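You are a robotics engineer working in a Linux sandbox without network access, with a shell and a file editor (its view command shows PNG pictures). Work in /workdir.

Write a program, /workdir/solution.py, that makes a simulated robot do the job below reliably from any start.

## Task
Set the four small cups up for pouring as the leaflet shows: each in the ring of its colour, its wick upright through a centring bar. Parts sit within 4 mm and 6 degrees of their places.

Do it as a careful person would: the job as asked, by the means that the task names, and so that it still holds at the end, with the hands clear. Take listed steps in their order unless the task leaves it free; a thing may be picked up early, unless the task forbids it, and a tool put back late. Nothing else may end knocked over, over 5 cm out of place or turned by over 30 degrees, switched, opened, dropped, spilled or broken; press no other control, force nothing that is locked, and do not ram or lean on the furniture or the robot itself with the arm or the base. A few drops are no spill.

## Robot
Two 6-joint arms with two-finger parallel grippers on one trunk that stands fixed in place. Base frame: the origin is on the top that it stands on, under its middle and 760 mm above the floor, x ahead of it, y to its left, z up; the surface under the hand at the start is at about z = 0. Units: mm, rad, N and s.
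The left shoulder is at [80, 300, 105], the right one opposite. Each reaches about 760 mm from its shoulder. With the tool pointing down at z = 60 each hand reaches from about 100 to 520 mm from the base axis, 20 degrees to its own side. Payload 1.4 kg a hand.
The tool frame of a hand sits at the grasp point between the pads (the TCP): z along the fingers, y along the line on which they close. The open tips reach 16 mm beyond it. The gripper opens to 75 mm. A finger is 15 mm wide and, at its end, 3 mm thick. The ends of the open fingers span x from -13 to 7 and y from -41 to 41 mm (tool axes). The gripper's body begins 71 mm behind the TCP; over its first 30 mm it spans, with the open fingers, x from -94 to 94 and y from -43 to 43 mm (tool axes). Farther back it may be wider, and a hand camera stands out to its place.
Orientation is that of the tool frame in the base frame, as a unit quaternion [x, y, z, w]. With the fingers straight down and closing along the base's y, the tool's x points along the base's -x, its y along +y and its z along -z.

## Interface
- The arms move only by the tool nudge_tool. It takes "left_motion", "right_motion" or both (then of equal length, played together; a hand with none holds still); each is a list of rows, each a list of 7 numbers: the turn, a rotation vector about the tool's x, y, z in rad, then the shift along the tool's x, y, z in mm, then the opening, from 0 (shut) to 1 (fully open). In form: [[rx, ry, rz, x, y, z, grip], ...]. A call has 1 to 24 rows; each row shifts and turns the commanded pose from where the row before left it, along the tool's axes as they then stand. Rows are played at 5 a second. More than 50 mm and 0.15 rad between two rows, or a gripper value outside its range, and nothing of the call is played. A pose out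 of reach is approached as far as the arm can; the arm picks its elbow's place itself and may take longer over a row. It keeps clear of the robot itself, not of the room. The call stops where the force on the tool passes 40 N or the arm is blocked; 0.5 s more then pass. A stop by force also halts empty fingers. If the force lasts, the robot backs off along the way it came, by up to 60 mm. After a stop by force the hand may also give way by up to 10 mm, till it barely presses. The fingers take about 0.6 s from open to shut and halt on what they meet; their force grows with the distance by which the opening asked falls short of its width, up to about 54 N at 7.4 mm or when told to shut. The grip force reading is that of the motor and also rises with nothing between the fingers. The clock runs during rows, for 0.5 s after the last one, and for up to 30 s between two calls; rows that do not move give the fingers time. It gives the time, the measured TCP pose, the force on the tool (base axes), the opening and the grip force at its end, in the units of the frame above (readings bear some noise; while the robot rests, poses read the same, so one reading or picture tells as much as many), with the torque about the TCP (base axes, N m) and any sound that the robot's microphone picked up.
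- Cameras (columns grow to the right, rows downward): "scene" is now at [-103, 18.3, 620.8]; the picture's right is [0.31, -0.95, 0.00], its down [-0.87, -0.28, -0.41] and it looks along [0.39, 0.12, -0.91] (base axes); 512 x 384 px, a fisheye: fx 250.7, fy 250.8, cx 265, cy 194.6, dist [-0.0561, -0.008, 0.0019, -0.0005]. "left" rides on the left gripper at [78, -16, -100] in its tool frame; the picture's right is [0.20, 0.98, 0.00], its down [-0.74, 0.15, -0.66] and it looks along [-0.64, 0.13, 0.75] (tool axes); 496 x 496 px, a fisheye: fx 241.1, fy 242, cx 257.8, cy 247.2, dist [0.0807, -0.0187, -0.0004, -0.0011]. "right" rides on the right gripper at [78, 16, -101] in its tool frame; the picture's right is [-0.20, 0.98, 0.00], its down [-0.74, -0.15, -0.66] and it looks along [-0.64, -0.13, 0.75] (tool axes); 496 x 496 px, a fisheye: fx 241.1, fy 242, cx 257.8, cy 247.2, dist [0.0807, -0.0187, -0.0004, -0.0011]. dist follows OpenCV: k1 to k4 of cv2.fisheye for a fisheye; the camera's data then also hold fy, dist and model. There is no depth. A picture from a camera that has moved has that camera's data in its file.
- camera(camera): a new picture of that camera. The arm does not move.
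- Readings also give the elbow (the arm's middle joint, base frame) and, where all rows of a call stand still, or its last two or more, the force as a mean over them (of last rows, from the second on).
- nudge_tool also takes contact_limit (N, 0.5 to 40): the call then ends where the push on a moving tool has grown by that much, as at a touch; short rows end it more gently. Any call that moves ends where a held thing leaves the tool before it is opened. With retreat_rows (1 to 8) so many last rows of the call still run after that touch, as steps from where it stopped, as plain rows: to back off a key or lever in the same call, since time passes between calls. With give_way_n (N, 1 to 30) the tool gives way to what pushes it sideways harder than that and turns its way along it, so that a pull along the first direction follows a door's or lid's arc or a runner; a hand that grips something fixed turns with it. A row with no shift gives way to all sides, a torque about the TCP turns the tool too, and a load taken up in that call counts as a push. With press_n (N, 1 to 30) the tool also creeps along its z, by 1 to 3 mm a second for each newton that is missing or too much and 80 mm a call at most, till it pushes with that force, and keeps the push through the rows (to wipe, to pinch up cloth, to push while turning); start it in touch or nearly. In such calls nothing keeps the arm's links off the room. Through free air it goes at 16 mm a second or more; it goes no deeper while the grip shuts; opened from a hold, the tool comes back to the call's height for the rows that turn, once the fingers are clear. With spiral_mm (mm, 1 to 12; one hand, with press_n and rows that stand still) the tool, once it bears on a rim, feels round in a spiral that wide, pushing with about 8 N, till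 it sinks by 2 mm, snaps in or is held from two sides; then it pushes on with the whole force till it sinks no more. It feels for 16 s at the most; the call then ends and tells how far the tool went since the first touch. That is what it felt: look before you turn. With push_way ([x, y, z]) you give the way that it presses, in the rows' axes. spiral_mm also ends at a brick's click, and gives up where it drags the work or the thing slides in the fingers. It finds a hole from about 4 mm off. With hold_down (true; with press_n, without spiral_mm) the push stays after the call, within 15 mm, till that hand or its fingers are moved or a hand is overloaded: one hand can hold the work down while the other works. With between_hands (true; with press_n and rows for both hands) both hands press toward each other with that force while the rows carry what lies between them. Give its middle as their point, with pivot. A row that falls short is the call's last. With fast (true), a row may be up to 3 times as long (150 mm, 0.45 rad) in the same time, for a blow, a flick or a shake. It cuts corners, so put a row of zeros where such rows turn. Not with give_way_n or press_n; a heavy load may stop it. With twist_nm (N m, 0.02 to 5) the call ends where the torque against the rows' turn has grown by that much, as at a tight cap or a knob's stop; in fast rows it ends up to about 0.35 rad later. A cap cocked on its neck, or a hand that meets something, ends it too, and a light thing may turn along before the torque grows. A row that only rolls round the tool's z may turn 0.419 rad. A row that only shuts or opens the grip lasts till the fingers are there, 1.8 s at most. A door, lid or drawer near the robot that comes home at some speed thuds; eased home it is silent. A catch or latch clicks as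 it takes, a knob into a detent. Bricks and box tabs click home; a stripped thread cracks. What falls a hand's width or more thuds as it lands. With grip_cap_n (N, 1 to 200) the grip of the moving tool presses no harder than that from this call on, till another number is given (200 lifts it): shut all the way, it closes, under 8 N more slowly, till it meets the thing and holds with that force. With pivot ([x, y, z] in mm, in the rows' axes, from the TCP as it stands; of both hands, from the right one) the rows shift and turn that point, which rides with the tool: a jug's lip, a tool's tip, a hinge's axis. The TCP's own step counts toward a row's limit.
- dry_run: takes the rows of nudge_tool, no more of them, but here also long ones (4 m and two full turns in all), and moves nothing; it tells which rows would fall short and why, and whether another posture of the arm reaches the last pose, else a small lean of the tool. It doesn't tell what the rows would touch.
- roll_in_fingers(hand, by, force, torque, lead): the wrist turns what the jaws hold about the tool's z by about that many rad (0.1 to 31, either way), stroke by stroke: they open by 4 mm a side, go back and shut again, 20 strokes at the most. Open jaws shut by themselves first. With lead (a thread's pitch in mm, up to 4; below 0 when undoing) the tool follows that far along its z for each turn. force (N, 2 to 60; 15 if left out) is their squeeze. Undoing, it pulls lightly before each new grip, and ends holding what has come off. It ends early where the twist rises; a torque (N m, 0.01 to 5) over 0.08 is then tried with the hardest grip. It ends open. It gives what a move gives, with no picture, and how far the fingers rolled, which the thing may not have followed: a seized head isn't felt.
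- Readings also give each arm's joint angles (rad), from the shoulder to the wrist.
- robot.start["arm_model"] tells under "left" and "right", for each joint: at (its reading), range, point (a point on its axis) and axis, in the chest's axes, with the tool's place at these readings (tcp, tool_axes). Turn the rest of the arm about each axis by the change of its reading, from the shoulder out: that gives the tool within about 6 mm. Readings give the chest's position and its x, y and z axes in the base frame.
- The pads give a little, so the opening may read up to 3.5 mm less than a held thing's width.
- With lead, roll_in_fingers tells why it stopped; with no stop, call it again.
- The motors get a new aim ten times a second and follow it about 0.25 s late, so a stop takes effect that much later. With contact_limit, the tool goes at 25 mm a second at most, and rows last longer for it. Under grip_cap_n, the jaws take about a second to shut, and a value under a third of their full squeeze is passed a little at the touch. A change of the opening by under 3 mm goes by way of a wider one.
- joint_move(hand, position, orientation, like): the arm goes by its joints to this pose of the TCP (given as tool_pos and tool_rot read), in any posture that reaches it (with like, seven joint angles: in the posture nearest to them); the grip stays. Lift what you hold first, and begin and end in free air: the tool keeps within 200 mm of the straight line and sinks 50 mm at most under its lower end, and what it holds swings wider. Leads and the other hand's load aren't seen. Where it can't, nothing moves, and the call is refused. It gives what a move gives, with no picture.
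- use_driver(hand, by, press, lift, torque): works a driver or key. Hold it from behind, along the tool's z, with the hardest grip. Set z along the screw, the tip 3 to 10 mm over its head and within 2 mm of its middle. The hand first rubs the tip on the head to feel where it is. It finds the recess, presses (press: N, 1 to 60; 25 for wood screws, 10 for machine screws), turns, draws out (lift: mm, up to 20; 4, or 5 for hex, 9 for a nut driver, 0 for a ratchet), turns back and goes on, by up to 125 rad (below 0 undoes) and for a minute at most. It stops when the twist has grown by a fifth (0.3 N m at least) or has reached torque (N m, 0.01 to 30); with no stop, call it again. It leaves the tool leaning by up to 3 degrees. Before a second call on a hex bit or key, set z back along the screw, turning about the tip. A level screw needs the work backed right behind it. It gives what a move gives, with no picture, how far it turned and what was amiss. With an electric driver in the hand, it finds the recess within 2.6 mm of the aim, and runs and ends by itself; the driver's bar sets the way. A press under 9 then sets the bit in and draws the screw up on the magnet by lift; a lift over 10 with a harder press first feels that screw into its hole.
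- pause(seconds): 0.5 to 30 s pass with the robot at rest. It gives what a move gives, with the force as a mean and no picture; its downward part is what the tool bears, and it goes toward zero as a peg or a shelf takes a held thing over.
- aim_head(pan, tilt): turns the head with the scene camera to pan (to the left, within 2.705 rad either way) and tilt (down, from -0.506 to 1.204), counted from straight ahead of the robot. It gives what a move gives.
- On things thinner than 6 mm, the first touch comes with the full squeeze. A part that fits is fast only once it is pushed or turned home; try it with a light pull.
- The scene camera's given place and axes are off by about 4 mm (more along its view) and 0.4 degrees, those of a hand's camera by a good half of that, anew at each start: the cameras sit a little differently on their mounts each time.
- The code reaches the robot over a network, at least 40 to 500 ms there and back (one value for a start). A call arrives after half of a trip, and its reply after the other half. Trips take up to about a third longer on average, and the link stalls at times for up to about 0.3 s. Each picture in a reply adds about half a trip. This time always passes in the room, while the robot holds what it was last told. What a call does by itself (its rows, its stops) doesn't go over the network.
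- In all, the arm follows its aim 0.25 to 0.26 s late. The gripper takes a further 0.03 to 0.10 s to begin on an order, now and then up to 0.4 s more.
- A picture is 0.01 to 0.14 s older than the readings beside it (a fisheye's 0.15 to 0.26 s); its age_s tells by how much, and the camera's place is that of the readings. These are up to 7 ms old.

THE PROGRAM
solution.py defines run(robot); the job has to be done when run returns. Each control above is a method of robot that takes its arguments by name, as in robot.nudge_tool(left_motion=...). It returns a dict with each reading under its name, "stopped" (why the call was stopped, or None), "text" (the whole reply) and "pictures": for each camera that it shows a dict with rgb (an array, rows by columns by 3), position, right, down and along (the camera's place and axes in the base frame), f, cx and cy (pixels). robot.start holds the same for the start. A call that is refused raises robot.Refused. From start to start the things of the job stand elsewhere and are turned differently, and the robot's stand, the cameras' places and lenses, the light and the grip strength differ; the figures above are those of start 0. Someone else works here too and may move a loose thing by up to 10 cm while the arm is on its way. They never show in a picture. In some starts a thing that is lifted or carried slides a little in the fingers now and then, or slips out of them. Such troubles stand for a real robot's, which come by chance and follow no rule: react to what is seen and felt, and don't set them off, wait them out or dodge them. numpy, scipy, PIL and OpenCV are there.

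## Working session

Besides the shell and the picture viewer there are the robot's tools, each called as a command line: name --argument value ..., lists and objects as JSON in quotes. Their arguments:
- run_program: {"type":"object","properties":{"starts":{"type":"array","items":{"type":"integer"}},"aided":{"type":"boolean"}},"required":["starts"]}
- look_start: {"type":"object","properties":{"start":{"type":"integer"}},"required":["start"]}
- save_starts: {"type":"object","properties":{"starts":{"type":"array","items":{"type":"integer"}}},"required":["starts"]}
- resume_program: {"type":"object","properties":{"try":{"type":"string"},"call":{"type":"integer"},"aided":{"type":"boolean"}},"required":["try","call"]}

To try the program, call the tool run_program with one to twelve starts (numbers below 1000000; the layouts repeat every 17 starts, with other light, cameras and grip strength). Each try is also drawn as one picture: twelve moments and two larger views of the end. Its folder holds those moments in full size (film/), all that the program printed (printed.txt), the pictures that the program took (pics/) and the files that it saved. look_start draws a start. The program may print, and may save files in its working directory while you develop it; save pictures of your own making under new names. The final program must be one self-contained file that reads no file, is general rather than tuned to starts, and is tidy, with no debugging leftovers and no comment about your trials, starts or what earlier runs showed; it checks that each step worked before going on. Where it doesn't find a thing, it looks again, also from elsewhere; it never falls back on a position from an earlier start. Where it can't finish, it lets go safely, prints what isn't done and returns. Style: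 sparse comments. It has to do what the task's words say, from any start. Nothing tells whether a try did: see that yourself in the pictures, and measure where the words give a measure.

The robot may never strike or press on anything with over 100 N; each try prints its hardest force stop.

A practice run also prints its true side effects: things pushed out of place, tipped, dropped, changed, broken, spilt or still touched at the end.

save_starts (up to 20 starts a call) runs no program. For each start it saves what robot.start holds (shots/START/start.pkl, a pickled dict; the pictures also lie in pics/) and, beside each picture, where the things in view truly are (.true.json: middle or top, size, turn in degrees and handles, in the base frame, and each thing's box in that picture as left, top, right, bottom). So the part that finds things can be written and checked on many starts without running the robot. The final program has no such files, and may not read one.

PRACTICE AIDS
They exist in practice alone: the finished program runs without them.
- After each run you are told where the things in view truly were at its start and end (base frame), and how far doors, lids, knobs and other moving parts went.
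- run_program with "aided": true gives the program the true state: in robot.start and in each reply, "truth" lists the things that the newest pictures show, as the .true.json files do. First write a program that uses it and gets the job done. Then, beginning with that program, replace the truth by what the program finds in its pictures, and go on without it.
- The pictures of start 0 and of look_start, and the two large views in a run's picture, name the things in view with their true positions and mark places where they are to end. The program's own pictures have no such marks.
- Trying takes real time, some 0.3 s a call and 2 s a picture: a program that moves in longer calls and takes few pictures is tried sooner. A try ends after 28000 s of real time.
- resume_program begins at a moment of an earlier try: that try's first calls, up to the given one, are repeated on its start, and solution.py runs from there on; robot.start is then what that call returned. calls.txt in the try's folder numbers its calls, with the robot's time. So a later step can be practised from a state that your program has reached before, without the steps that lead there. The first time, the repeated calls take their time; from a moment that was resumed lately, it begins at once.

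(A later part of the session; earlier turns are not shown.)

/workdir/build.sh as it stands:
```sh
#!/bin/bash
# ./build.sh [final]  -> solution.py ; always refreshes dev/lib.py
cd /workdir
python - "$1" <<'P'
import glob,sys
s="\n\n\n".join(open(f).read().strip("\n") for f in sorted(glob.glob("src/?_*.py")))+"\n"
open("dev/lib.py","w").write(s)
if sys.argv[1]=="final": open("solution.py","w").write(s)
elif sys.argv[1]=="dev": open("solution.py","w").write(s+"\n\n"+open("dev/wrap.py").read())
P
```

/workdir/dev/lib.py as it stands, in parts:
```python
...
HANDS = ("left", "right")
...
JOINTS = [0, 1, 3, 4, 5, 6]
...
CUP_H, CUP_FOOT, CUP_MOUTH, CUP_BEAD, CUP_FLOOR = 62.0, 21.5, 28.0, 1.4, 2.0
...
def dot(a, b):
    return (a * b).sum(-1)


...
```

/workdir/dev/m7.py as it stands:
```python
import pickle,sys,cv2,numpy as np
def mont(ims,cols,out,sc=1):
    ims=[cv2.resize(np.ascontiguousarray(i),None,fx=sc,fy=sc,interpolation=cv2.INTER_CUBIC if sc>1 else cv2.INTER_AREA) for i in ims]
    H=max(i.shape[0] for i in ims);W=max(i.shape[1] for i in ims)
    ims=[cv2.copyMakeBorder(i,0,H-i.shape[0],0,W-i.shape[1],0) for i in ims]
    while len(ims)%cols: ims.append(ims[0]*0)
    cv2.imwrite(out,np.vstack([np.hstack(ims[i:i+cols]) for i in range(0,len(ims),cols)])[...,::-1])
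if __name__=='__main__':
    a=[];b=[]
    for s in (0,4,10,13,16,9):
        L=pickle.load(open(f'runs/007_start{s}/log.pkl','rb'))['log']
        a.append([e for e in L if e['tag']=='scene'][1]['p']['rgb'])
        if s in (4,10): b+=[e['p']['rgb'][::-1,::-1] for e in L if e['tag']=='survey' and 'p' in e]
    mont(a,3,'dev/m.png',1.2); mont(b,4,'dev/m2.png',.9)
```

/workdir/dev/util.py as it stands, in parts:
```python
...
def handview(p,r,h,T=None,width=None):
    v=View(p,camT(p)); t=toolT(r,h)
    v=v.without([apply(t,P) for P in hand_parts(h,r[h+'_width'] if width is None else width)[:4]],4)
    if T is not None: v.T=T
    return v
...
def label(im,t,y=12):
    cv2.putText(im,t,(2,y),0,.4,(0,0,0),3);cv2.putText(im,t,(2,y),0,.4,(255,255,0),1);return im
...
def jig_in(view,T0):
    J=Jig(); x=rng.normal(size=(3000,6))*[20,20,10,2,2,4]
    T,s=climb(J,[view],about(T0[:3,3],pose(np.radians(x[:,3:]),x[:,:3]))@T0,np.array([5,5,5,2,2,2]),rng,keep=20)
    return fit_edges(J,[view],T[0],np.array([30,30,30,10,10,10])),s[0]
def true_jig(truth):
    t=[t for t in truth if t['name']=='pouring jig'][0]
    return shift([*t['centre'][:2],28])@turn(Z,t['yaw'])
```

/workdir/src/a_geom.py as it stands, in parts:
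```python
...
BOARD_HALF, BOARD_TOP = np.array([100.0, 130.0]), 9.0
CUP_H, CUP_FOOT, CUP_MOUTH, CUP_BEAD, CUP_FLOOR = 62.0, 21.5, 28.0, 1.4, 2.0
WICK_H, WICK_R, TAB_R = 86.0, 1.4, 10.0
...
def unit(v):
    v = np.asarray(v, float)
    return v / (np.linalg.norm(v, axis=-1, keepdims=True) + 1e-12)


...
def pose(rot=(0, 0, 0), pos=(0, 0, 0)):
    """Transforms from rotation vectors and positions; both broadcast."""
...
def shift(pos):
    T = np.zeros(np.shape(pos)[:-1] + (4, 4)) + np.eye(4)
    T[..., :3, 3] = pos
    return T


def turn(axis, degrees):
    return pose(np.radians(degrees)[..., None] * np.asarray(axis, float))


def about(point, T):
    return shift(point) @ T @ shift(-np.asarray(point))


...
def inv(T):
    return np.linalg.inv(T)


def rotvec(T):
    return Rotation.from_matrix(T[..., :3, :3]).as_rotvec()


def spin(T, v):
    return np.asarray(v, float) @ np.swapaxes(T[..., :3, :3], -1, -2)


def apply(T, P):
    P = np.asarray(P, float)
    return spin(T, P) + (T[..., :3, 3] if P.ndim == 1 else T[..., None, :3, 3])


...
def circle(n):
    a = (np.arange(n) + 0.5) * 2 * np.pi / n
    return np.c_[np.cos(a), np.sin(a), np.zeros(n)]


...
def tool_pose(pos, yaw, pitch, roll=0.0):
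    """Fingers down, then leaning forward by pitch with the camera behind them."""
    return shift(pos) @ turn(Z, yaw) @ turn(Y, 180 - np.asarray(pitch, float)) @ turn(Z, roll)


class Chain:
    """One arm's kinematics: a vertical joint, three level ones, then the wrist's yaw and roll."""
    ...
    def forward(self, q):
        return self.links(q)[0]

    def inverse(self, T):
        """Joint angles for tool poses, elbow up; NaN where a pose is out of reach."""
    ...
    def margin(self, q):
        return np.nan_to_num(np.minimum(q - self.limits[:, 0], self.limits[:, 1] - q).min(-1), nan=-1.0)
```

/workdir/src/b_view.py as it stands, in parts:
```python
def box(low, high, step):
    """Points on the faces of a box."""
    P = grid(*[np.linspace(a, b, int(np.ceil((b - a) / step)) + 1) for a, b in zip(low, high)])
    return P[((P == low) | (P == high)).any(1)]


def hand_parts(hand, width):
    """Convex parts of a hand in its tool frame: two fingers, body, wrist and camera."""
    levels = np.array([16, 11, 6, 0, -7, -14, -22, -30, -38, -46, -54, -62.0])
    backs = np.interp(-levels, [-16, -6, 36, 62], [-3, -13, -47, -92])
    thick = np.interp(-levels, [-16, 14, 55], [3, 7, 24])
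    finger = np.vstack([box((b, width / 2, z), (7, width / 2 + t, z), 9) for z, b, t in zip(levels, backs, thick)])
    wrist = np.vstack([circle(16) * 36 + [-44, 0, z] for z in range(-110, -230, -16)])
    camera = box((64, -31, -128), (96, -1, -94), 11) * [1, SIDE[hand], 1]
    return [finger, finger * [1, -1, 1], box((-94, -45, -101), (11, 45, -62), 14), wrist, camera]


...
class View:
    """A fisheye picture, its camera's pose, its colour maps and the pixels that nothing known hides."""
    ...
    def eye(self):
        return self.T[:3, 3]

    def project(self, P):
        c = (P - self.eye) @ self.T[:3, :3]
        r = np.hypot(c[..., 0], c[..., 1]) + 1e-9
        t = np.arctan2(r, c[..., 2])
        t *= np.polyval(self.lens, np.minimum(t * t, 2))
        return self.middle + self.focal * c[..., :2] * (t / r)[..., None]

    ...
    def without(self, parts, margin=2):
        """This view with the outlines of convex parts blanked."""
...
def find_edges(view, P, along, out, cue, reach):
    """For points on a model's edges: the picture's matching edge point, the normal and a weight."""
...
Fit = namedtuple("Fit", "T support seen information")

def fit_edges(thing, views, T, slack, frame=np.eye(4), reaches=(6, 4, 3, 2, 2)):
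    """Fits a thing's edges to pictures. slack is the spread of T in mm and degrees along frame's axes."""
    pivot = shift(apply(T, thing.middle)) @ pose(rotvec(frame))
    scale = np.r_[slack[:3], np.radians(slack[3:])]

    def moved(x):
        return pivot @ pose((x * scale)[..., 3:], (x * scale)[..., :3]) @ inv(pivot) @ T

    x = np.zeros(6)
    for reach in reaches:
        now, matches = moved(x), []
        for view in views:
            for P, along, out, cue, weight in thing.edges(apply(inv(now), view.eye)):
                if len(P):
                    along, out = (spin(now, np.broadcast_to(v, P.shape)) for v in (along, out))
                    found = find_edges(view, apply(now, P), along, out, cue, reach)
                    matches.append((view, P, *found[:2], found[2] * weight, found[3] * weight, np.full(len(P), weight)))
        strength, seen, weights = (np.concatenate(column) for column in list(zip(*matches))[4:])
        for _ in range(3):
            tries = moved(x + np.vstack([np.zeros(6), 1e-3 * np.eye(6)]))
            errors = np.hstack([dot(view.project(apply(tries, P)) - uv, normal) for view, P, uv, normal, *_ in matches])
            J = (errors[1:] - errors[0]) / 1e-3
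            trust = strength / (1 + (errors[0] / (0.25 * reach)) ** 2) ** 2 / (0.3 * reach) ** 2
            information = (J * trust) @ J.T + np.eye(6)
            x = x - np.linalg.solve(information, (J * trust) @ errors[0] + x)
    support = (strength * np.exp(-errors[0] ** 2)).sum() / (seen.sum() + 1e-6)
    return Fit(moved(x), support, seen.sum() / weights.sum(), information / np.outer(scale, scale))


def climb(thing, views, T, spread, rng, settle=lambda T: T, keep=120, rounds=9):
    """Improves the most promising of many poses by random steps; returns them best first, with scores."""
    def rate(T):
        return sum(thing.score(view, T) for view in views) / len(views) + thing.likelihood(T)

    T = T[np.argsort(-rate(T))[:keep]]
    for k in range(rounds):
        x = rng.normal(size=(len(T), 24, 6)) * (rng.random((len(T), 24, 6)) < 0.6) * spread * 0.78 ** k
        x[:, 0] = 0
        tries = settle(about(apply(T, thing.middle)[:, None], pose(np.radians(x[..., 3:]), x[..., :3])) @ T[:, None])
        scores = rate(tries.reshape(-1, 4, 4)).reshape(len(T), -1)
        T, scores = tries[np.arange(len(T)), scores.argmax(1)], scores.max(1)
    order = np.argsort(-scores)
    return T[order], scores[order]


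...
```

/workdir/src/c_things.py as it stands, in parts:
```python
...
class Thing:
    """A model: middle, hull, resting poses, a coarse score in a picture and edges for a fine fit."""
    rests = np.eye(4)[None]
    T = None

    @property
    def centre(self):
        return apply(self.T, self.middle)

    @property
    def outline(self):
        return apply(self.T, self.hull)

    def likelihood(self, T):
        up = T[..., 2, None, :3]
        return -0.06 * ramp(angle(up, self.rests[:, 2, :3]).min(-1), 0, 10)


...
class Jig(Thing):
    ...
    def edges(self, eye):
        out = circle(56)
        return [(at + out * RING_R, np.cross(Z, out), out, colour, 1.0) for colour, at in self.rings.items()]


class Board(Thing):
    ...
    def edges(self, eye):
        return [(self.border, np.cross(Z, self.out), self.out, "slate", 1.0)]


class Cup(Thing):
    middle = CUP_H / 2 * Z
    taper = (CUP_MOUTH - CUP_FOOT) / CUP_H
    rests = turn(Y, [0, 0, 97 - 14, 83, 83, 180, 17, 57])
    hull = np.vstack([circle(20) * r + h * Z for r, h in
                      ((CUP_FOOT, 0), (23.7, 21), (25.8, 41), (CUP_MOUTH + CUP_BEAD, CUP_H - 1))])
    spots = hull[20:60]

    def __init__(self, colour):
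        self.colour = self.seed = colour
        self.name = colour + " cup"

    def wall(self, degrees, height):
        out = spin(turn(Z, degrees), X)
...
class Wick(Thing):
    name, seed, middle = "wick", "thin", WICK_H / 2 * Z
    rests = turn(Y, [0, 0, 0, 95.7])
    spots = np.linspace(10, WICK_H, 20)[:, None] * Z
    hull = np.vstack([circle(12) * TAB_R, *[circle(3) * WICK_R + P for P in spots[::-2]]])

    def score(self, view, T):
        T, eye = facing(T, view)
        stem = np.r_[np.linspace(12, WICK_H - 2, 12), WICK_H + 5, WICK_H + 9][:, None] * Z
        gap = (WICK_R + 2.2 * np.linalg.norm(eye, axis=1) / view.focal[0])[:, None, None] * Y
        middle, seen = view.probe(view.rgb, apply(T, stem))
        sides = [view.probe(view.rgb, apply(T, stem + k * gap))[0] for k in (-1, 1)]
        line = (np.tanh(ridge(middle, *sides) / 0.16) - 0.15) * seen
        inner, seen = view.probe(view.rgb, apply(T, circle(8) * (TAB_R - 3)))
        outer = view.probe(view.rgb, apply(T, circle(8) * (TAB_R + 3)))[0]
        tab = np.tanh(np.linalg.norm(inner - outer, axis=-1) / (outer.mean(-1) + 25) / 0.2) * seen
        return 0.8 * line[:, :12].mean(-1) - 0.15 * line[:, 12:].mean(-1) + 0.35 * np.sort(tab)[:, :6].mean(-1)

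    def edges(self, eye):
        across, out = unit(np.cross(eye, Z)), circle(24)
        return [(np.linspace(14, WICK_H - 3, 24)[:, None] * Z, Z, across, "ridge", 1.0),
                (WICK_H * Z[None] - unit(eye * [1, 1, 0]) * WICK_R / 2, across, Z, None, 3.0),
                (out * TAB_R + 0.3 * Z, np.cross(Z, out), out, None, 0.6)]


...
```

View /workdir/dev/m.png

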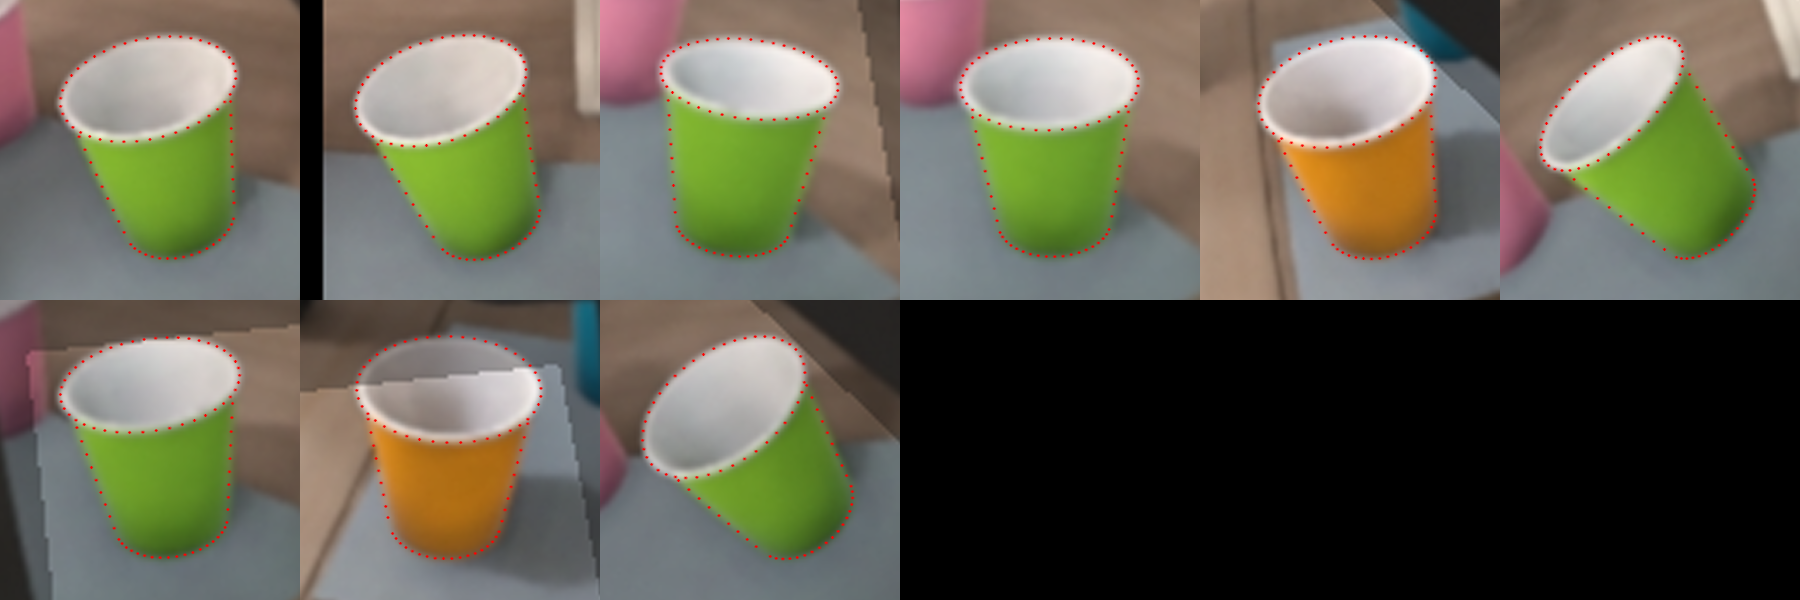

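```bash
cd /workdir; sed -i 's/= 62.0, 21.5, 28.0, 1.4, 2.0/= 62.3, 21.6, 29.2, 1.7, 2.0/' src/a_geom.py; sed -i 's/box((-94, -45, -101), (11, 45, -62), 14)/box((-94, -45, -101), (10, 45, -68), 14)/' src/b_view.py; ./build.sh; cd dev; cat > u10.py <<'E'
from util import *
MOUNT={'left':pose([-0.5991,-0.4881,1.3039],[78.2,-16.2,-100.3]),'right':pose([-0.5147,-0.633,1.6901],[78.2,16.2,-100.3])}
rows=[]
for s in (0,3,10,13,4,7):
    LL=pickle.load(open(f'../runs/007_start{s}/log.pkl','rb'));L=LL['log'];TJ=true_jig(LL['start']['truth'])
    E=[e for e in L if 'p' in e and e['tag']=='sweep'];h=E[0]['h'];k=Chain(LL['start'],h);D=[]
    for e in E:
        v=handview(e['p'],e['r'],h);f,_=jig_in(v,TJ);C=TJ@inv(f.T)@v.T
        D.append((e['q'],e['qc']-e['q'],k.inverse(C@inv(MOUNT[h]))-e['q']))
    q,e,d=map(np.array,zip(*D));d-=d.mean(0)
    for j in range(6):
        im=np.full((220,300,3),255,np.uint8);pt=[(int(150+a*4e3),int(110-b*9e3)) for a,b in zip(e[:,j],d[:,j])]
        for g in range(-30,31,10): cv2.line(im,(150+g*4,0),(150+g*4,220),(220,220,220))
        for g in range(-10,11,5): cv2.line(im,(0,110+g*9),(300,110+g*9),(220,220,220))
        for i,(a,b) in enumerate(zip(pt,pt[1:])): cv2.line(im,a,b,(255,0,0) if i<10 else (0,0,255),1,cv2.LINE_AA);cv2.circle(im,b,2,(0,0,0),-1)
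        rows.append(label(im,f's{s} j{j}'))
mont(rows,6,'m.png')
E
python u10.py
```

```text
(no output)
```

View /workdir/dev/m.png

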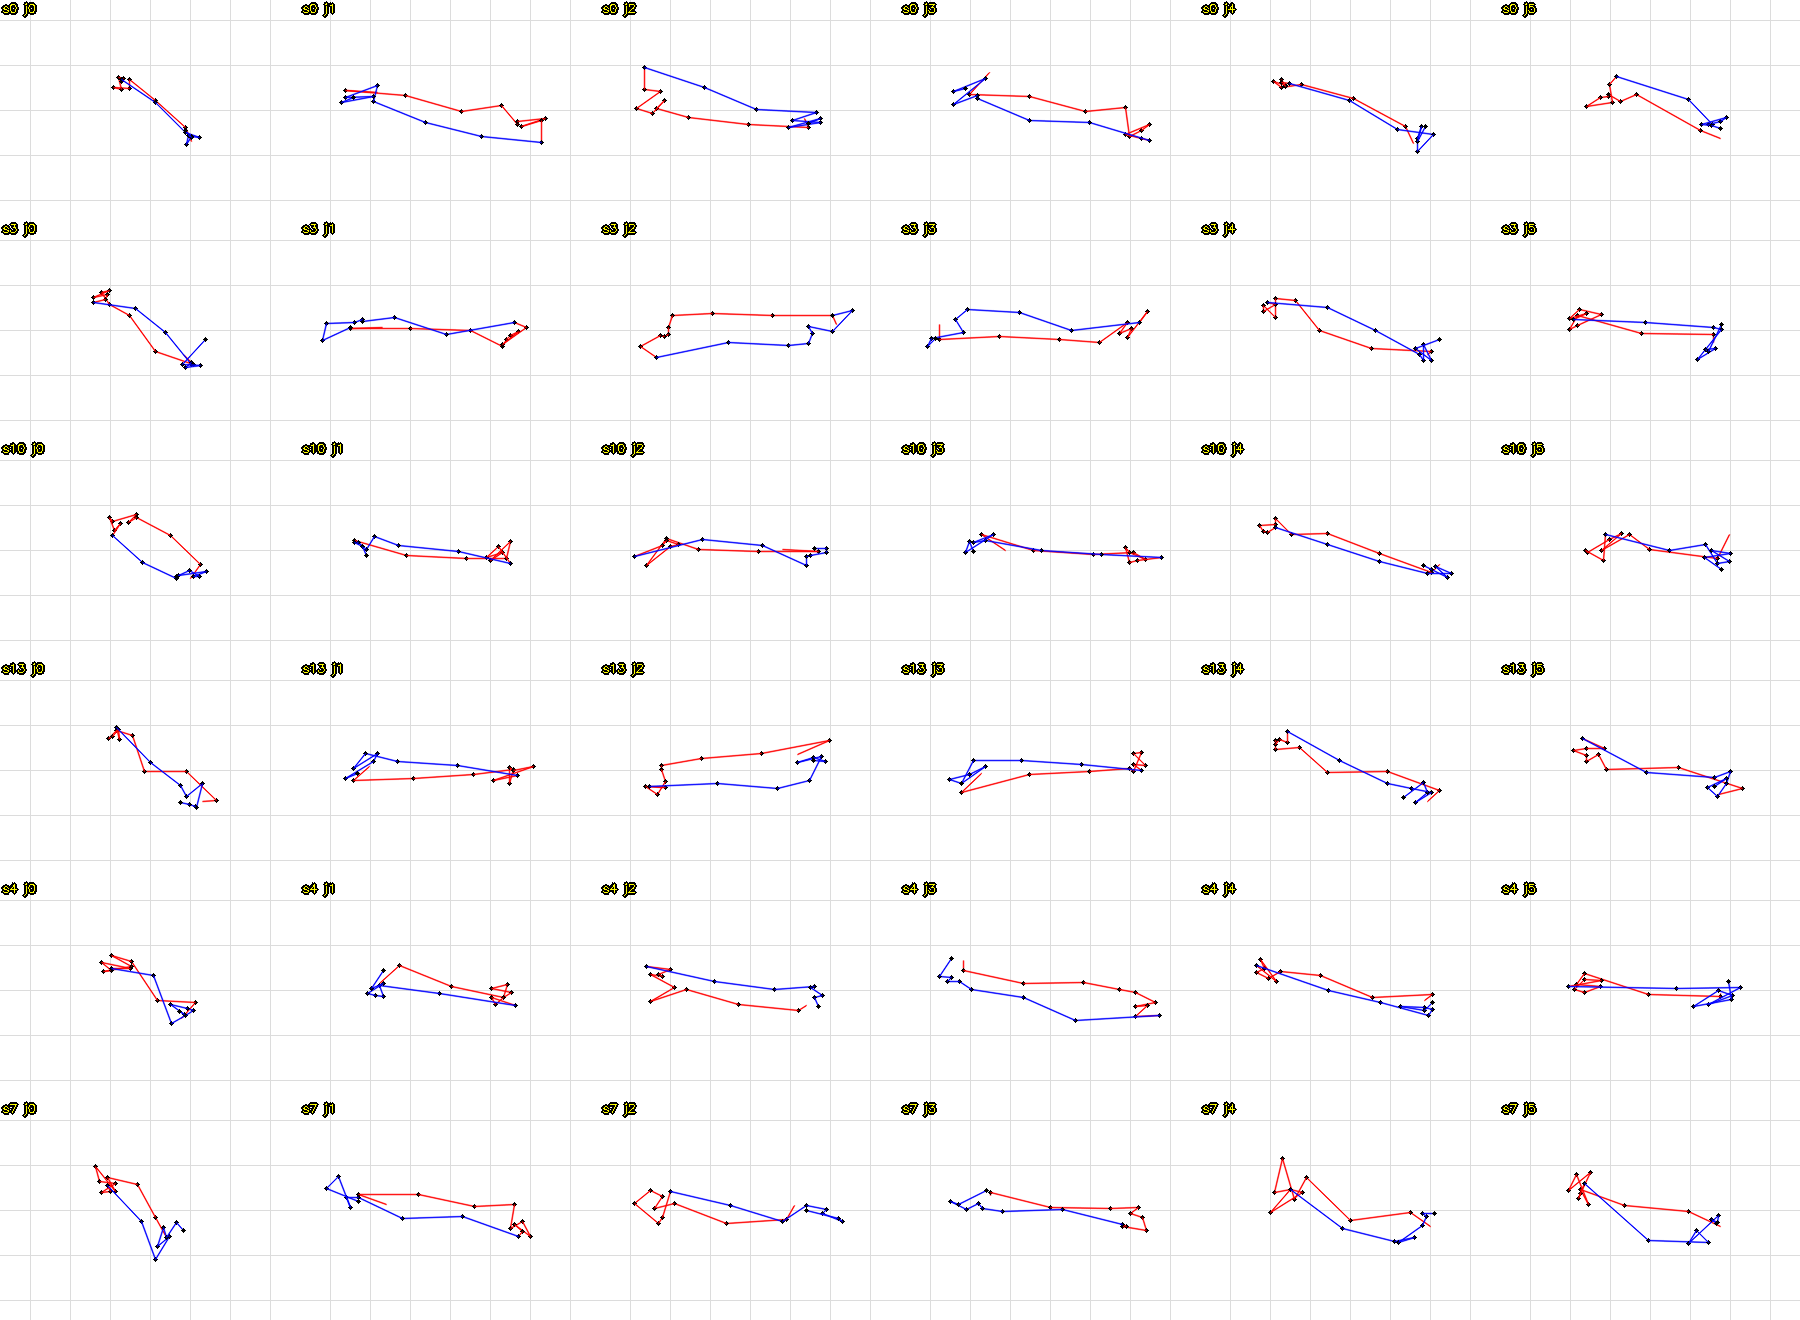

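```bash
cd /workdir; cd dev; python - <<'E'
from util import *
st=pickle.load(open('../shots/0/start.pkl','rb'))
for h in HANDS:
    k=Chain(st,h);print(k.limits.T,k.zero,k.point,k.axis,k.base,k.wrist,sep='\n')
k=Chain(st,'left')
for r,z,p in ((450,100,0),(430,100,0),(500,100,15),(550,120,30),(150,50,0),(100,50,0),(200,230,0),(200,230,15),(250,60,-35)):
    q=k.inverse(tool_pose([60+r,300,z],0,p));print(r,z,p,q,k.margin(q))
print([ (k,v) for k,v in st.items() if k not in('pictures','text','arm_model')])
E
```

```text
[[-2.58 -1.54  0.03 -1.54  0.03 -2.06]
 [ 3.02  2.06  3.05  1.54  3.11  2.06]]
[0.   0.   1.57 0.   1.57 0.  ]
[[ 60.   299.9   64.2 ]
 [ 80.   299.92 105.1 ]
 [ 79.94 299.84 369.12]
 [324.97 299.91 429.19]
 [398.97 299.95 468.7 ]
 [434.27 299.93 429.21]]
[[ 0.  0. -1.]
 [ 0.  1.  0.]
 [ 0.  1. -0.]
 [ 0.  1. -0.]
 [-0.  0.  1.]
 [-1.  0. -0.]]
[ 60.  299.9   0. ]
[398.97 299.95 429.21]
[[-2.58 -1.54  0.03 -1.54  0.03 -2.06]
 [ 3.02  2.06  3.05  1.54  3.11  2.06]]
[0.   0.   1.57 0.   1.57 0.  ]
[[  60.   -300.1    64.2 ]
 [  80.   -300.09  105.1 ]
 [  79.91 -300.07  369.14]
 [ 324.93 -300.04  429.16]
 [ 398.96 -300.1   468.68]
 [ 434.24 -300.1   429.23]]
[[ 0.  0.  1.]
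 [-0.  1.  0.]
 [-0.  1.  0.]
 [-0.  1.  0.]
 [ 0. -0. -1.]
 [ 1.  0.  0.]]
[  60.  -300.1    0. ]
[ 398.96 -300.1   429.23]
450 100 0 [-0.     nan   nan   nan  1.57 -0.  ] -1.0
430 100 0 [-0.    0.96  0.52  1.67  1.57 -0.  ] -0.13080805469851176
500 100 15 [-0.     nan   nan   nan  1.57 -0.  ] -1.0
550 120 30 [-0.    0.93  0.54  1.16  1.57 -0.  ] 0.38038279188388
150 50 0 [-0.   -0.26  2.35  1.05  1.57 -0.  ] 0.48563404520665254
100 50 0 [-0.   -0.49  2.49  1.14  1.57 -0.  ] 0.39706950724940326
200 230 0 [-0.   -0.03  1.42  1.74  1.57 -0.  ] -0.20780263227322515
200 230 15 [-0.   -0.25  1.6   1.53  1.57 -0.  ] 0.004334830853830018
250 60 -35 [-0.    0.67  1.46  1.62  1.57 -0.  ] -0.0831966706444549
[('stopped', None), ('time_s', 0.0), ('left_tool_pos', [399.9, 292.8, 115.8]), ('left_tool_rot', [-0.002, 1.0, -0.009, 0.001]), ('left_ft_force', [-0.2, -0.6, 0.6]), ('left_torque', [-0.03, 0.02, 0.01]), ('left_width', 74.8), ('left_gripper_force', 0.0), ('left_joint angles', [0.01, 0.435, 0.0, 1.33, 1.374, 1.553, 0.016]), ('left_elbow', [191.1, 301.5, 346.7]), ('right_tool_pos', [399.3, -292.4, 122.9]), ('right_tool_rot', [0.003, 1.0, 0.011, -0.004]), ('right_ft_force', [0.9, 0.7, 0.2]), ('right_torque', [0.01, -0.04, -0.02]), ('right_width', 74.9), ('right_gripper_force', 0.1), ('right_joint angles', [0.009, 0.445, 0.0, 1.288, 1.415, 1.548, 0.016]), ('right_elbow', [194.3, -296.5, 342.2]), ('chest position', [-0.0, -0.1, 105.1]), ('chest axes', [[1.0, 0.0, 0.0], [0.0, 1.0, 0.0], [0.0, 0.0, 1.0]]), ('head pan, tilt', [0.311, 1.152])]
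```

```bash
cd /workdir; cat > src/d_arm.py <<'E'
# ---------------------------------------------------------------- arms

class Setback(Exception):
    """A step did not work; the job goes on from what the cameras show."""


class Arm:
    """An arm whose readings are corrected by a calibration and whose commands run ahead of its friction."""

    def __init__(self, robot, hand):
        self.robot, self.hand = robot, hand
        self.chain = Chain(robot.start, hand)
        self.mount = MOUNTS[hand]
        self.errors = np.array([np.zeros(6), np.zeros(6), GIVE])
        self.lead = LEAD.copy()
        self.opening = FULL
        self.read(robot.start)
        self.command = self.reading

    def read(self, reply):
        self.reading = np.array(reply[self.hand + "_joint angles"])[JOINTS]
        self.width = reply[self.hand + "_width"]

    def bend(self, q, errors=None):
        """True joint angles minus the motors' ones: an offset and a sag under the hand's weight."""
        offset, sag, _ = self.errors if errors is None else errors
        T, points, axes = self.chain.links(q)
        lever = dot(np.cross(apply(T, [-30, 0, -110])[..., None, :] - points, -Z), axes) / 400
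        return offset + sag * lever

    def motors_for(self, q):
        return q - self.bend(q - self.bend(q))

    @property
    def motors(self):
        return self.reading + self.errors[2] * (self.command - self.reading)

    @property
    def joints(self):
        return self.motors + self.bend(self.motors)

    @property
    def tool(self):
        return self.chain.forward(self.joints)

    def solve(self, T):
        """Joint angles for tool poses, and how far they stay from the limits and from a stretched elbow."""
        q = self.chain.inverse(T)
        margin = np.minimum(self.chain.margin(q - self.errors[0]) - 0.04, self.chain.margin(q))
        return q, np.minimum(margin, np.nan_to_num(q[..., 2]) - 0.42)

    def outline(self):
        """Convex parts that cover the whole arm."""
        T, points, _ = self.chain.links(self.joints)
        points[0] = self.chain.base
        ball = 52 * unit(box((-1, -1, -1), (1, 1, 1), 1))
        links = [np.vstack([a + ball, b + ball]) for a, b in zip(points, points[1:])]
        return links + [apply(T, P) for P in hand_parts(self.hand, self.width)]

    def play(self, rows, **options):
        for first in range(0, len(rows), 24):
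            reply = self.robot.nudge_tool(**{self.hand + "_motion": rows[first:first + 24]}, **options)
            self.read(reply)
            if reply["stopped"]:
                self.command = self.reading
                raise Setback(f"the {self.hand} arm stopped: {reply['stopped']}")

    def grip(self, *openings, **options):
        self.opening = openings[-1]
        self.play([[0] * 6 + [float(opening / FULL)] for opening in openings], **options)

    def spaced(self, path, step):
        """Joint angles along a path, about step mm apart and closer at its ends."""
        T = self.chain.forward(path)
        lengths = np.maximum(np.linalg.norm(np.diff(T[:, :3, 3], axis=0), axis=1),
                             330 * np.abs(np.diff(path, axis=0)).max(1))
        way = np.r_[0, np.cumsum(lengths + 1e-6)]
        t = np.linspace(0, 1, int(np.ceil(way[-1] / step)) + 1)
        t = 0.4 * t + 0.6 * t * t * (3 - 2 * t)
        return np.stack([np.interp(t * way[-1], way, column) for column in path.T], 1)

    def move(self, *legs, opening=None, learn=True):
        """Follows legs, each true joint angles and a step in mm a row, slowing between them."""
        at, lead, commands = self.motors, self.command - self.motors, [self.command]
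        for path, step in legs:
            aims = self.spaced(np.vstack([at, self.motors_for(np.atleast_2d(path))]), step)
            moving = np.ptp(aims, axis=0) > 0.0012
            lead = np.clip(lead, *0.6 * self.lead)
            for i, way in enumerate(np.diff(aims, axis=0) * moving):
                lead = np.select([way < 0, way > 0], self.lead, lead)
                commands += [at + np.clip(lead, *0.8 * self.lead)] * (i == 0) + [aims[i + 1] + lead]
            travel, at = at - aims[0], aims[-1]
        self.opening = self.opening if opening is None else opening
        self.command = commands[-1]
        self.play(self.rows(commands + commands[-1:]))
        if learn:
            felt = np.clip(self.command - self.motors, *1.8 * LEAD)
            self.lead += 0.6 * (felt - self.lead) * [way < 0, way > 0]

    def rows(self, commands):
        rows = []
        for a, b in zip(commands, commands[1:]):
            for parts in range(1, 9):
                T = self.chain.forward(np.linspace(a, b, parts + 1))
                D = inv(T[:-1]) @ T[1:]
                steps = np.c_[rotvec(D), D[:, :3, 3], np.full(parts, self.opening / FULL)]
                if np.linalg.norm(steps[:, :3], axis=1).max() < 0.147 and np.linalg.norm(steps[:, 3:6], axis=1).max() < 49:
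                    break
            rows += steps.tolist()
        return rows

    def line(self, target):
        """Joint angles on the straight way to a tool pose."""
        T = self.tool
        t = np.linspace(0, 1, 7)[1:, None]
        way = pose(t * rotvec(target @ inv(T))) @ pose(rotvec(T))
        way[:, :3, 3] = T[:3, 3] + t * (target - T)[:3, 3]
        q, margin = self.solve(way)
        if margin.min() < -0.04:
            raise Setback(f"out of the {self.hand} arm's reach")
        return q

    def miss(self, target, point):
        return apply(self.tool, point) - apply(target, point)

    def aim(self, target, point, tolerance, tries=3):
        """Small moves until a point of the tool is where the target pose puts it."""
        for _ in range(tries):
            if np.linalg.norm(self.miss(target, point) * [1, 1, 0.6]) < tolerance:
                return
            self.move((self.line(target), 8))

    def rise(self, T, heights, way=Z):
        """Joint angles above a tool pose; the tool leans outward where it must. Cut where reach ends."""
        leans = np.arange(0, 56, 1.5)
        side = np.cross(unit((T[:3, 3] - self.chain.base) * [1, 1, 0]), Z)
        q, margin = self.solve(shift(heights[:, None, None] * way) @ about(T[:3, 3], turn(side, leans)) @ T)
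        path, lean = [], 0
        for options, fits in zip(q, margin > np.minimum(heights / 600 - 0.02, 0.05)[:, None]):
            if not fits[lean:].any():
                break
            lean += np.argmax(fits[lean:])
            path.append(options[lean])
        return np.reshape(path, (-1, 6))

    def look(self):
        view = View(self.robot.camera(camera=self.hand)["pictures"][self.hand], self.tool @ self.mount)
        return view, view.without([apply(self.tool, P) for P in hand_parts(self.hand, self.width)[:4]], 3)


def calibrate(arms, shots, jig):
    """Fits both arms' errors and the jig's pose to pictures of the jig.

    shots holds for each arm: readings, commands, and the jig's fit in the camera's frame with its whitening.
    """
    spread = np.r_[[0.04] * 6, 0.001, 0.015, 0.015, 0.035, 0.015, 0.005, 0.1, [0.04] * 3, 0.08, 0.08, [0.005] * 3, [0.6] * 3]

    def unpack(x):
        fitted = []
        for arm, v in zip(arms, x[3:].reshape(len(arms), -1) * spread):
            fitted.append((arm.errors + v[:18].reshape(3, 6), about(12 * Z, pose(v[18:21], v[21:])) @ arm.mount))
        return shift([6 * x[0], 6 * x[1], 0]) @ jig @ turn(Z, 2 * x[2]), fitted

    def residuals(x):
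        T, fitted = unpack(x)
        parts = [x]
        for arm, (errors, mount), own in zip(arms, fitted, shots):
            reading, command, seen, whiten = map(np.array, zip(*own))
            q = reading + errors[2] * (command - reading)
            miss = inv(T) @ arm.chain.forward(q + arm.bend(q, errors)) @ mount @ seen
            parts.append((whiten @ np.c_[miss[:, :3, 3], rotvec(miss)][..., None]).ravel())
        return np.concatenate(parts)

    result = least_squares(residuals, np.zeros(3 + len(arms) * len(spread)), loss="soft_l1", f_scale=3)
    jig, fitted = unpack(result.x)
    for arm, (errors, mount) in zip(arms, fitted):
        arm.errors, arm.mount = errors, mount
    return jig
E
python - <<'E'
p='/workdir/src/b_view.py';s=open(p).read()
s='''# The hand cameras' mounts; by joint, the command's lead over friction each way and the share that the drive gives.
MOUNTS = {"left": pose([-0.5991, -0.4881, 1.3039], [78.2, -16.2, -100.3]),
          "right": pose([-0.5147, -0.6330, 1.6901], [78.2, 16.2, -100.3])}
LEAD = np.array([[-12, -30, -24, -30, -19, -21], [12, 21, 20, 26, 19, 21]]) / 1000
GIVE = np.array([-0.33, -0.04, -0.02, -0.05, -0.16, -0.1])
FULL = 75.0


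'''+s
old=s[s.index('def fit_edges'):s.index('def climb')]
new='''def fit_edges(sights, T, slack, frame=np.eye(4), reaches=(6, 4, 3, 2, 2)):
    """Fits a pose to edges in pictures.

    sights lists (thing, its pose in the fitted frame, view); slack is T's spread in mm and degrees along frame's axes.
    """
    pivot = shift(apply(T, sights[0][0].middle)) @ pose(rotvec(frame))
    scale = np.r_[slack[:3], np.radians(slack[3:])]

    def moved(x):
        return pivot @ pose((x * scale)[..., 3:], (x * scale)[..., :3]) @ inv(pivot) @ T

    x = np.zeros(6)
    for reach in reaches:
        matches = []
        for thing, seat, view in sights:
            now = moved(x) @ seat
            for P, along, out, cue, weight in thing.edges(apply(inv(now), view.eye)):
                bare = P[:, 2] >= thing.sunk
                if bare.any():
                    along, out = (spin(now, np.broadcast_to(v, P.shape)[bare]) for v in (along, out))
                    uv, normal, *rates = find_edges(view, apply(now, P[bare]), along, out, cue, reach)
                    matches.append((view, apply(seat, P[bare]), uv, normal, weight * np.array([*rates, bare[bare]])))
        strength, seen, weights = np.hstack([match[-1] for match in matches])
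        for _ in range(3):
            tries = moved(x + np.vstack([np.zeros(6), 1e-3 * np.eye(6)]))
            errors = np.hstack([dot(view.project(apply(tries, P)) - uv, normal) for view, P, uv, normal, _ in matches])
            J = (errors[1:] - errors[0]) / 1e-3
            trust = strength / (1 + (errors[0] / (0.5 * reach)) ** 2) ** 2 / (0.35 * reach) ** 2
            information = (J * trust) @ J.T + np.eye(6)
            x = x - np.linalg.solve(information, (J * trust) @ errors[0] + x)
    support = (strength * np.exp(-errors[0] ** 2)).sum() / (seen.sum() + 1e-6)
    return Fit(moved(x), support, seen.sum() / weights.sum(), information / np.outer(scale, scale))


def fit_one(thing, views, T, slack, **options):
    return fit_edges([(thing, np.eye(4), view) for view in views], T, slack, **options)


'''
s=s.replace(old,new)
open(p,'w').write(s)
p='/workdir/src/c_things.py';s=open(p).read()
s=s.replace('''    rests = np.eye(4)[None]
    T = None
''','''    rests = np.eye(4)[None]
    T = None
    sunk = -np.inf
''')
s=s.replace("rests = turn(Y, [0, 0, 97 - 14, 83, 83, 180, 17, 57])","rests = turn(Y, [0, 0, 83, 83, 83, 180, 17, 57])")
s=s.replace("((CUP_FOOT, 0), (23.7, 21), (25.8, 41), (CUP_MOUTH + CUP_BEAD, CUP_H - 1))","np.linspace((CUP_FOOT + 0.4, 0), (CUP_MOUTH + 0.4, CUP_H), 4)")
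s=s.replace("rests = turn(Y, [0, 0, 0, 95.7])","rests = turn(Y, [0, 0, 0, 95.7])")
open(p,'w').write(s)
p='/workdir/dev/util.py';s=open(p).read()
s=s.replace("fit_edges(J,[view]","fit_one(J,[view]")
open(p,'w').write(s)
E
./build.sh; cd dev; python -c "import lib"
```

```text
(no output)
```

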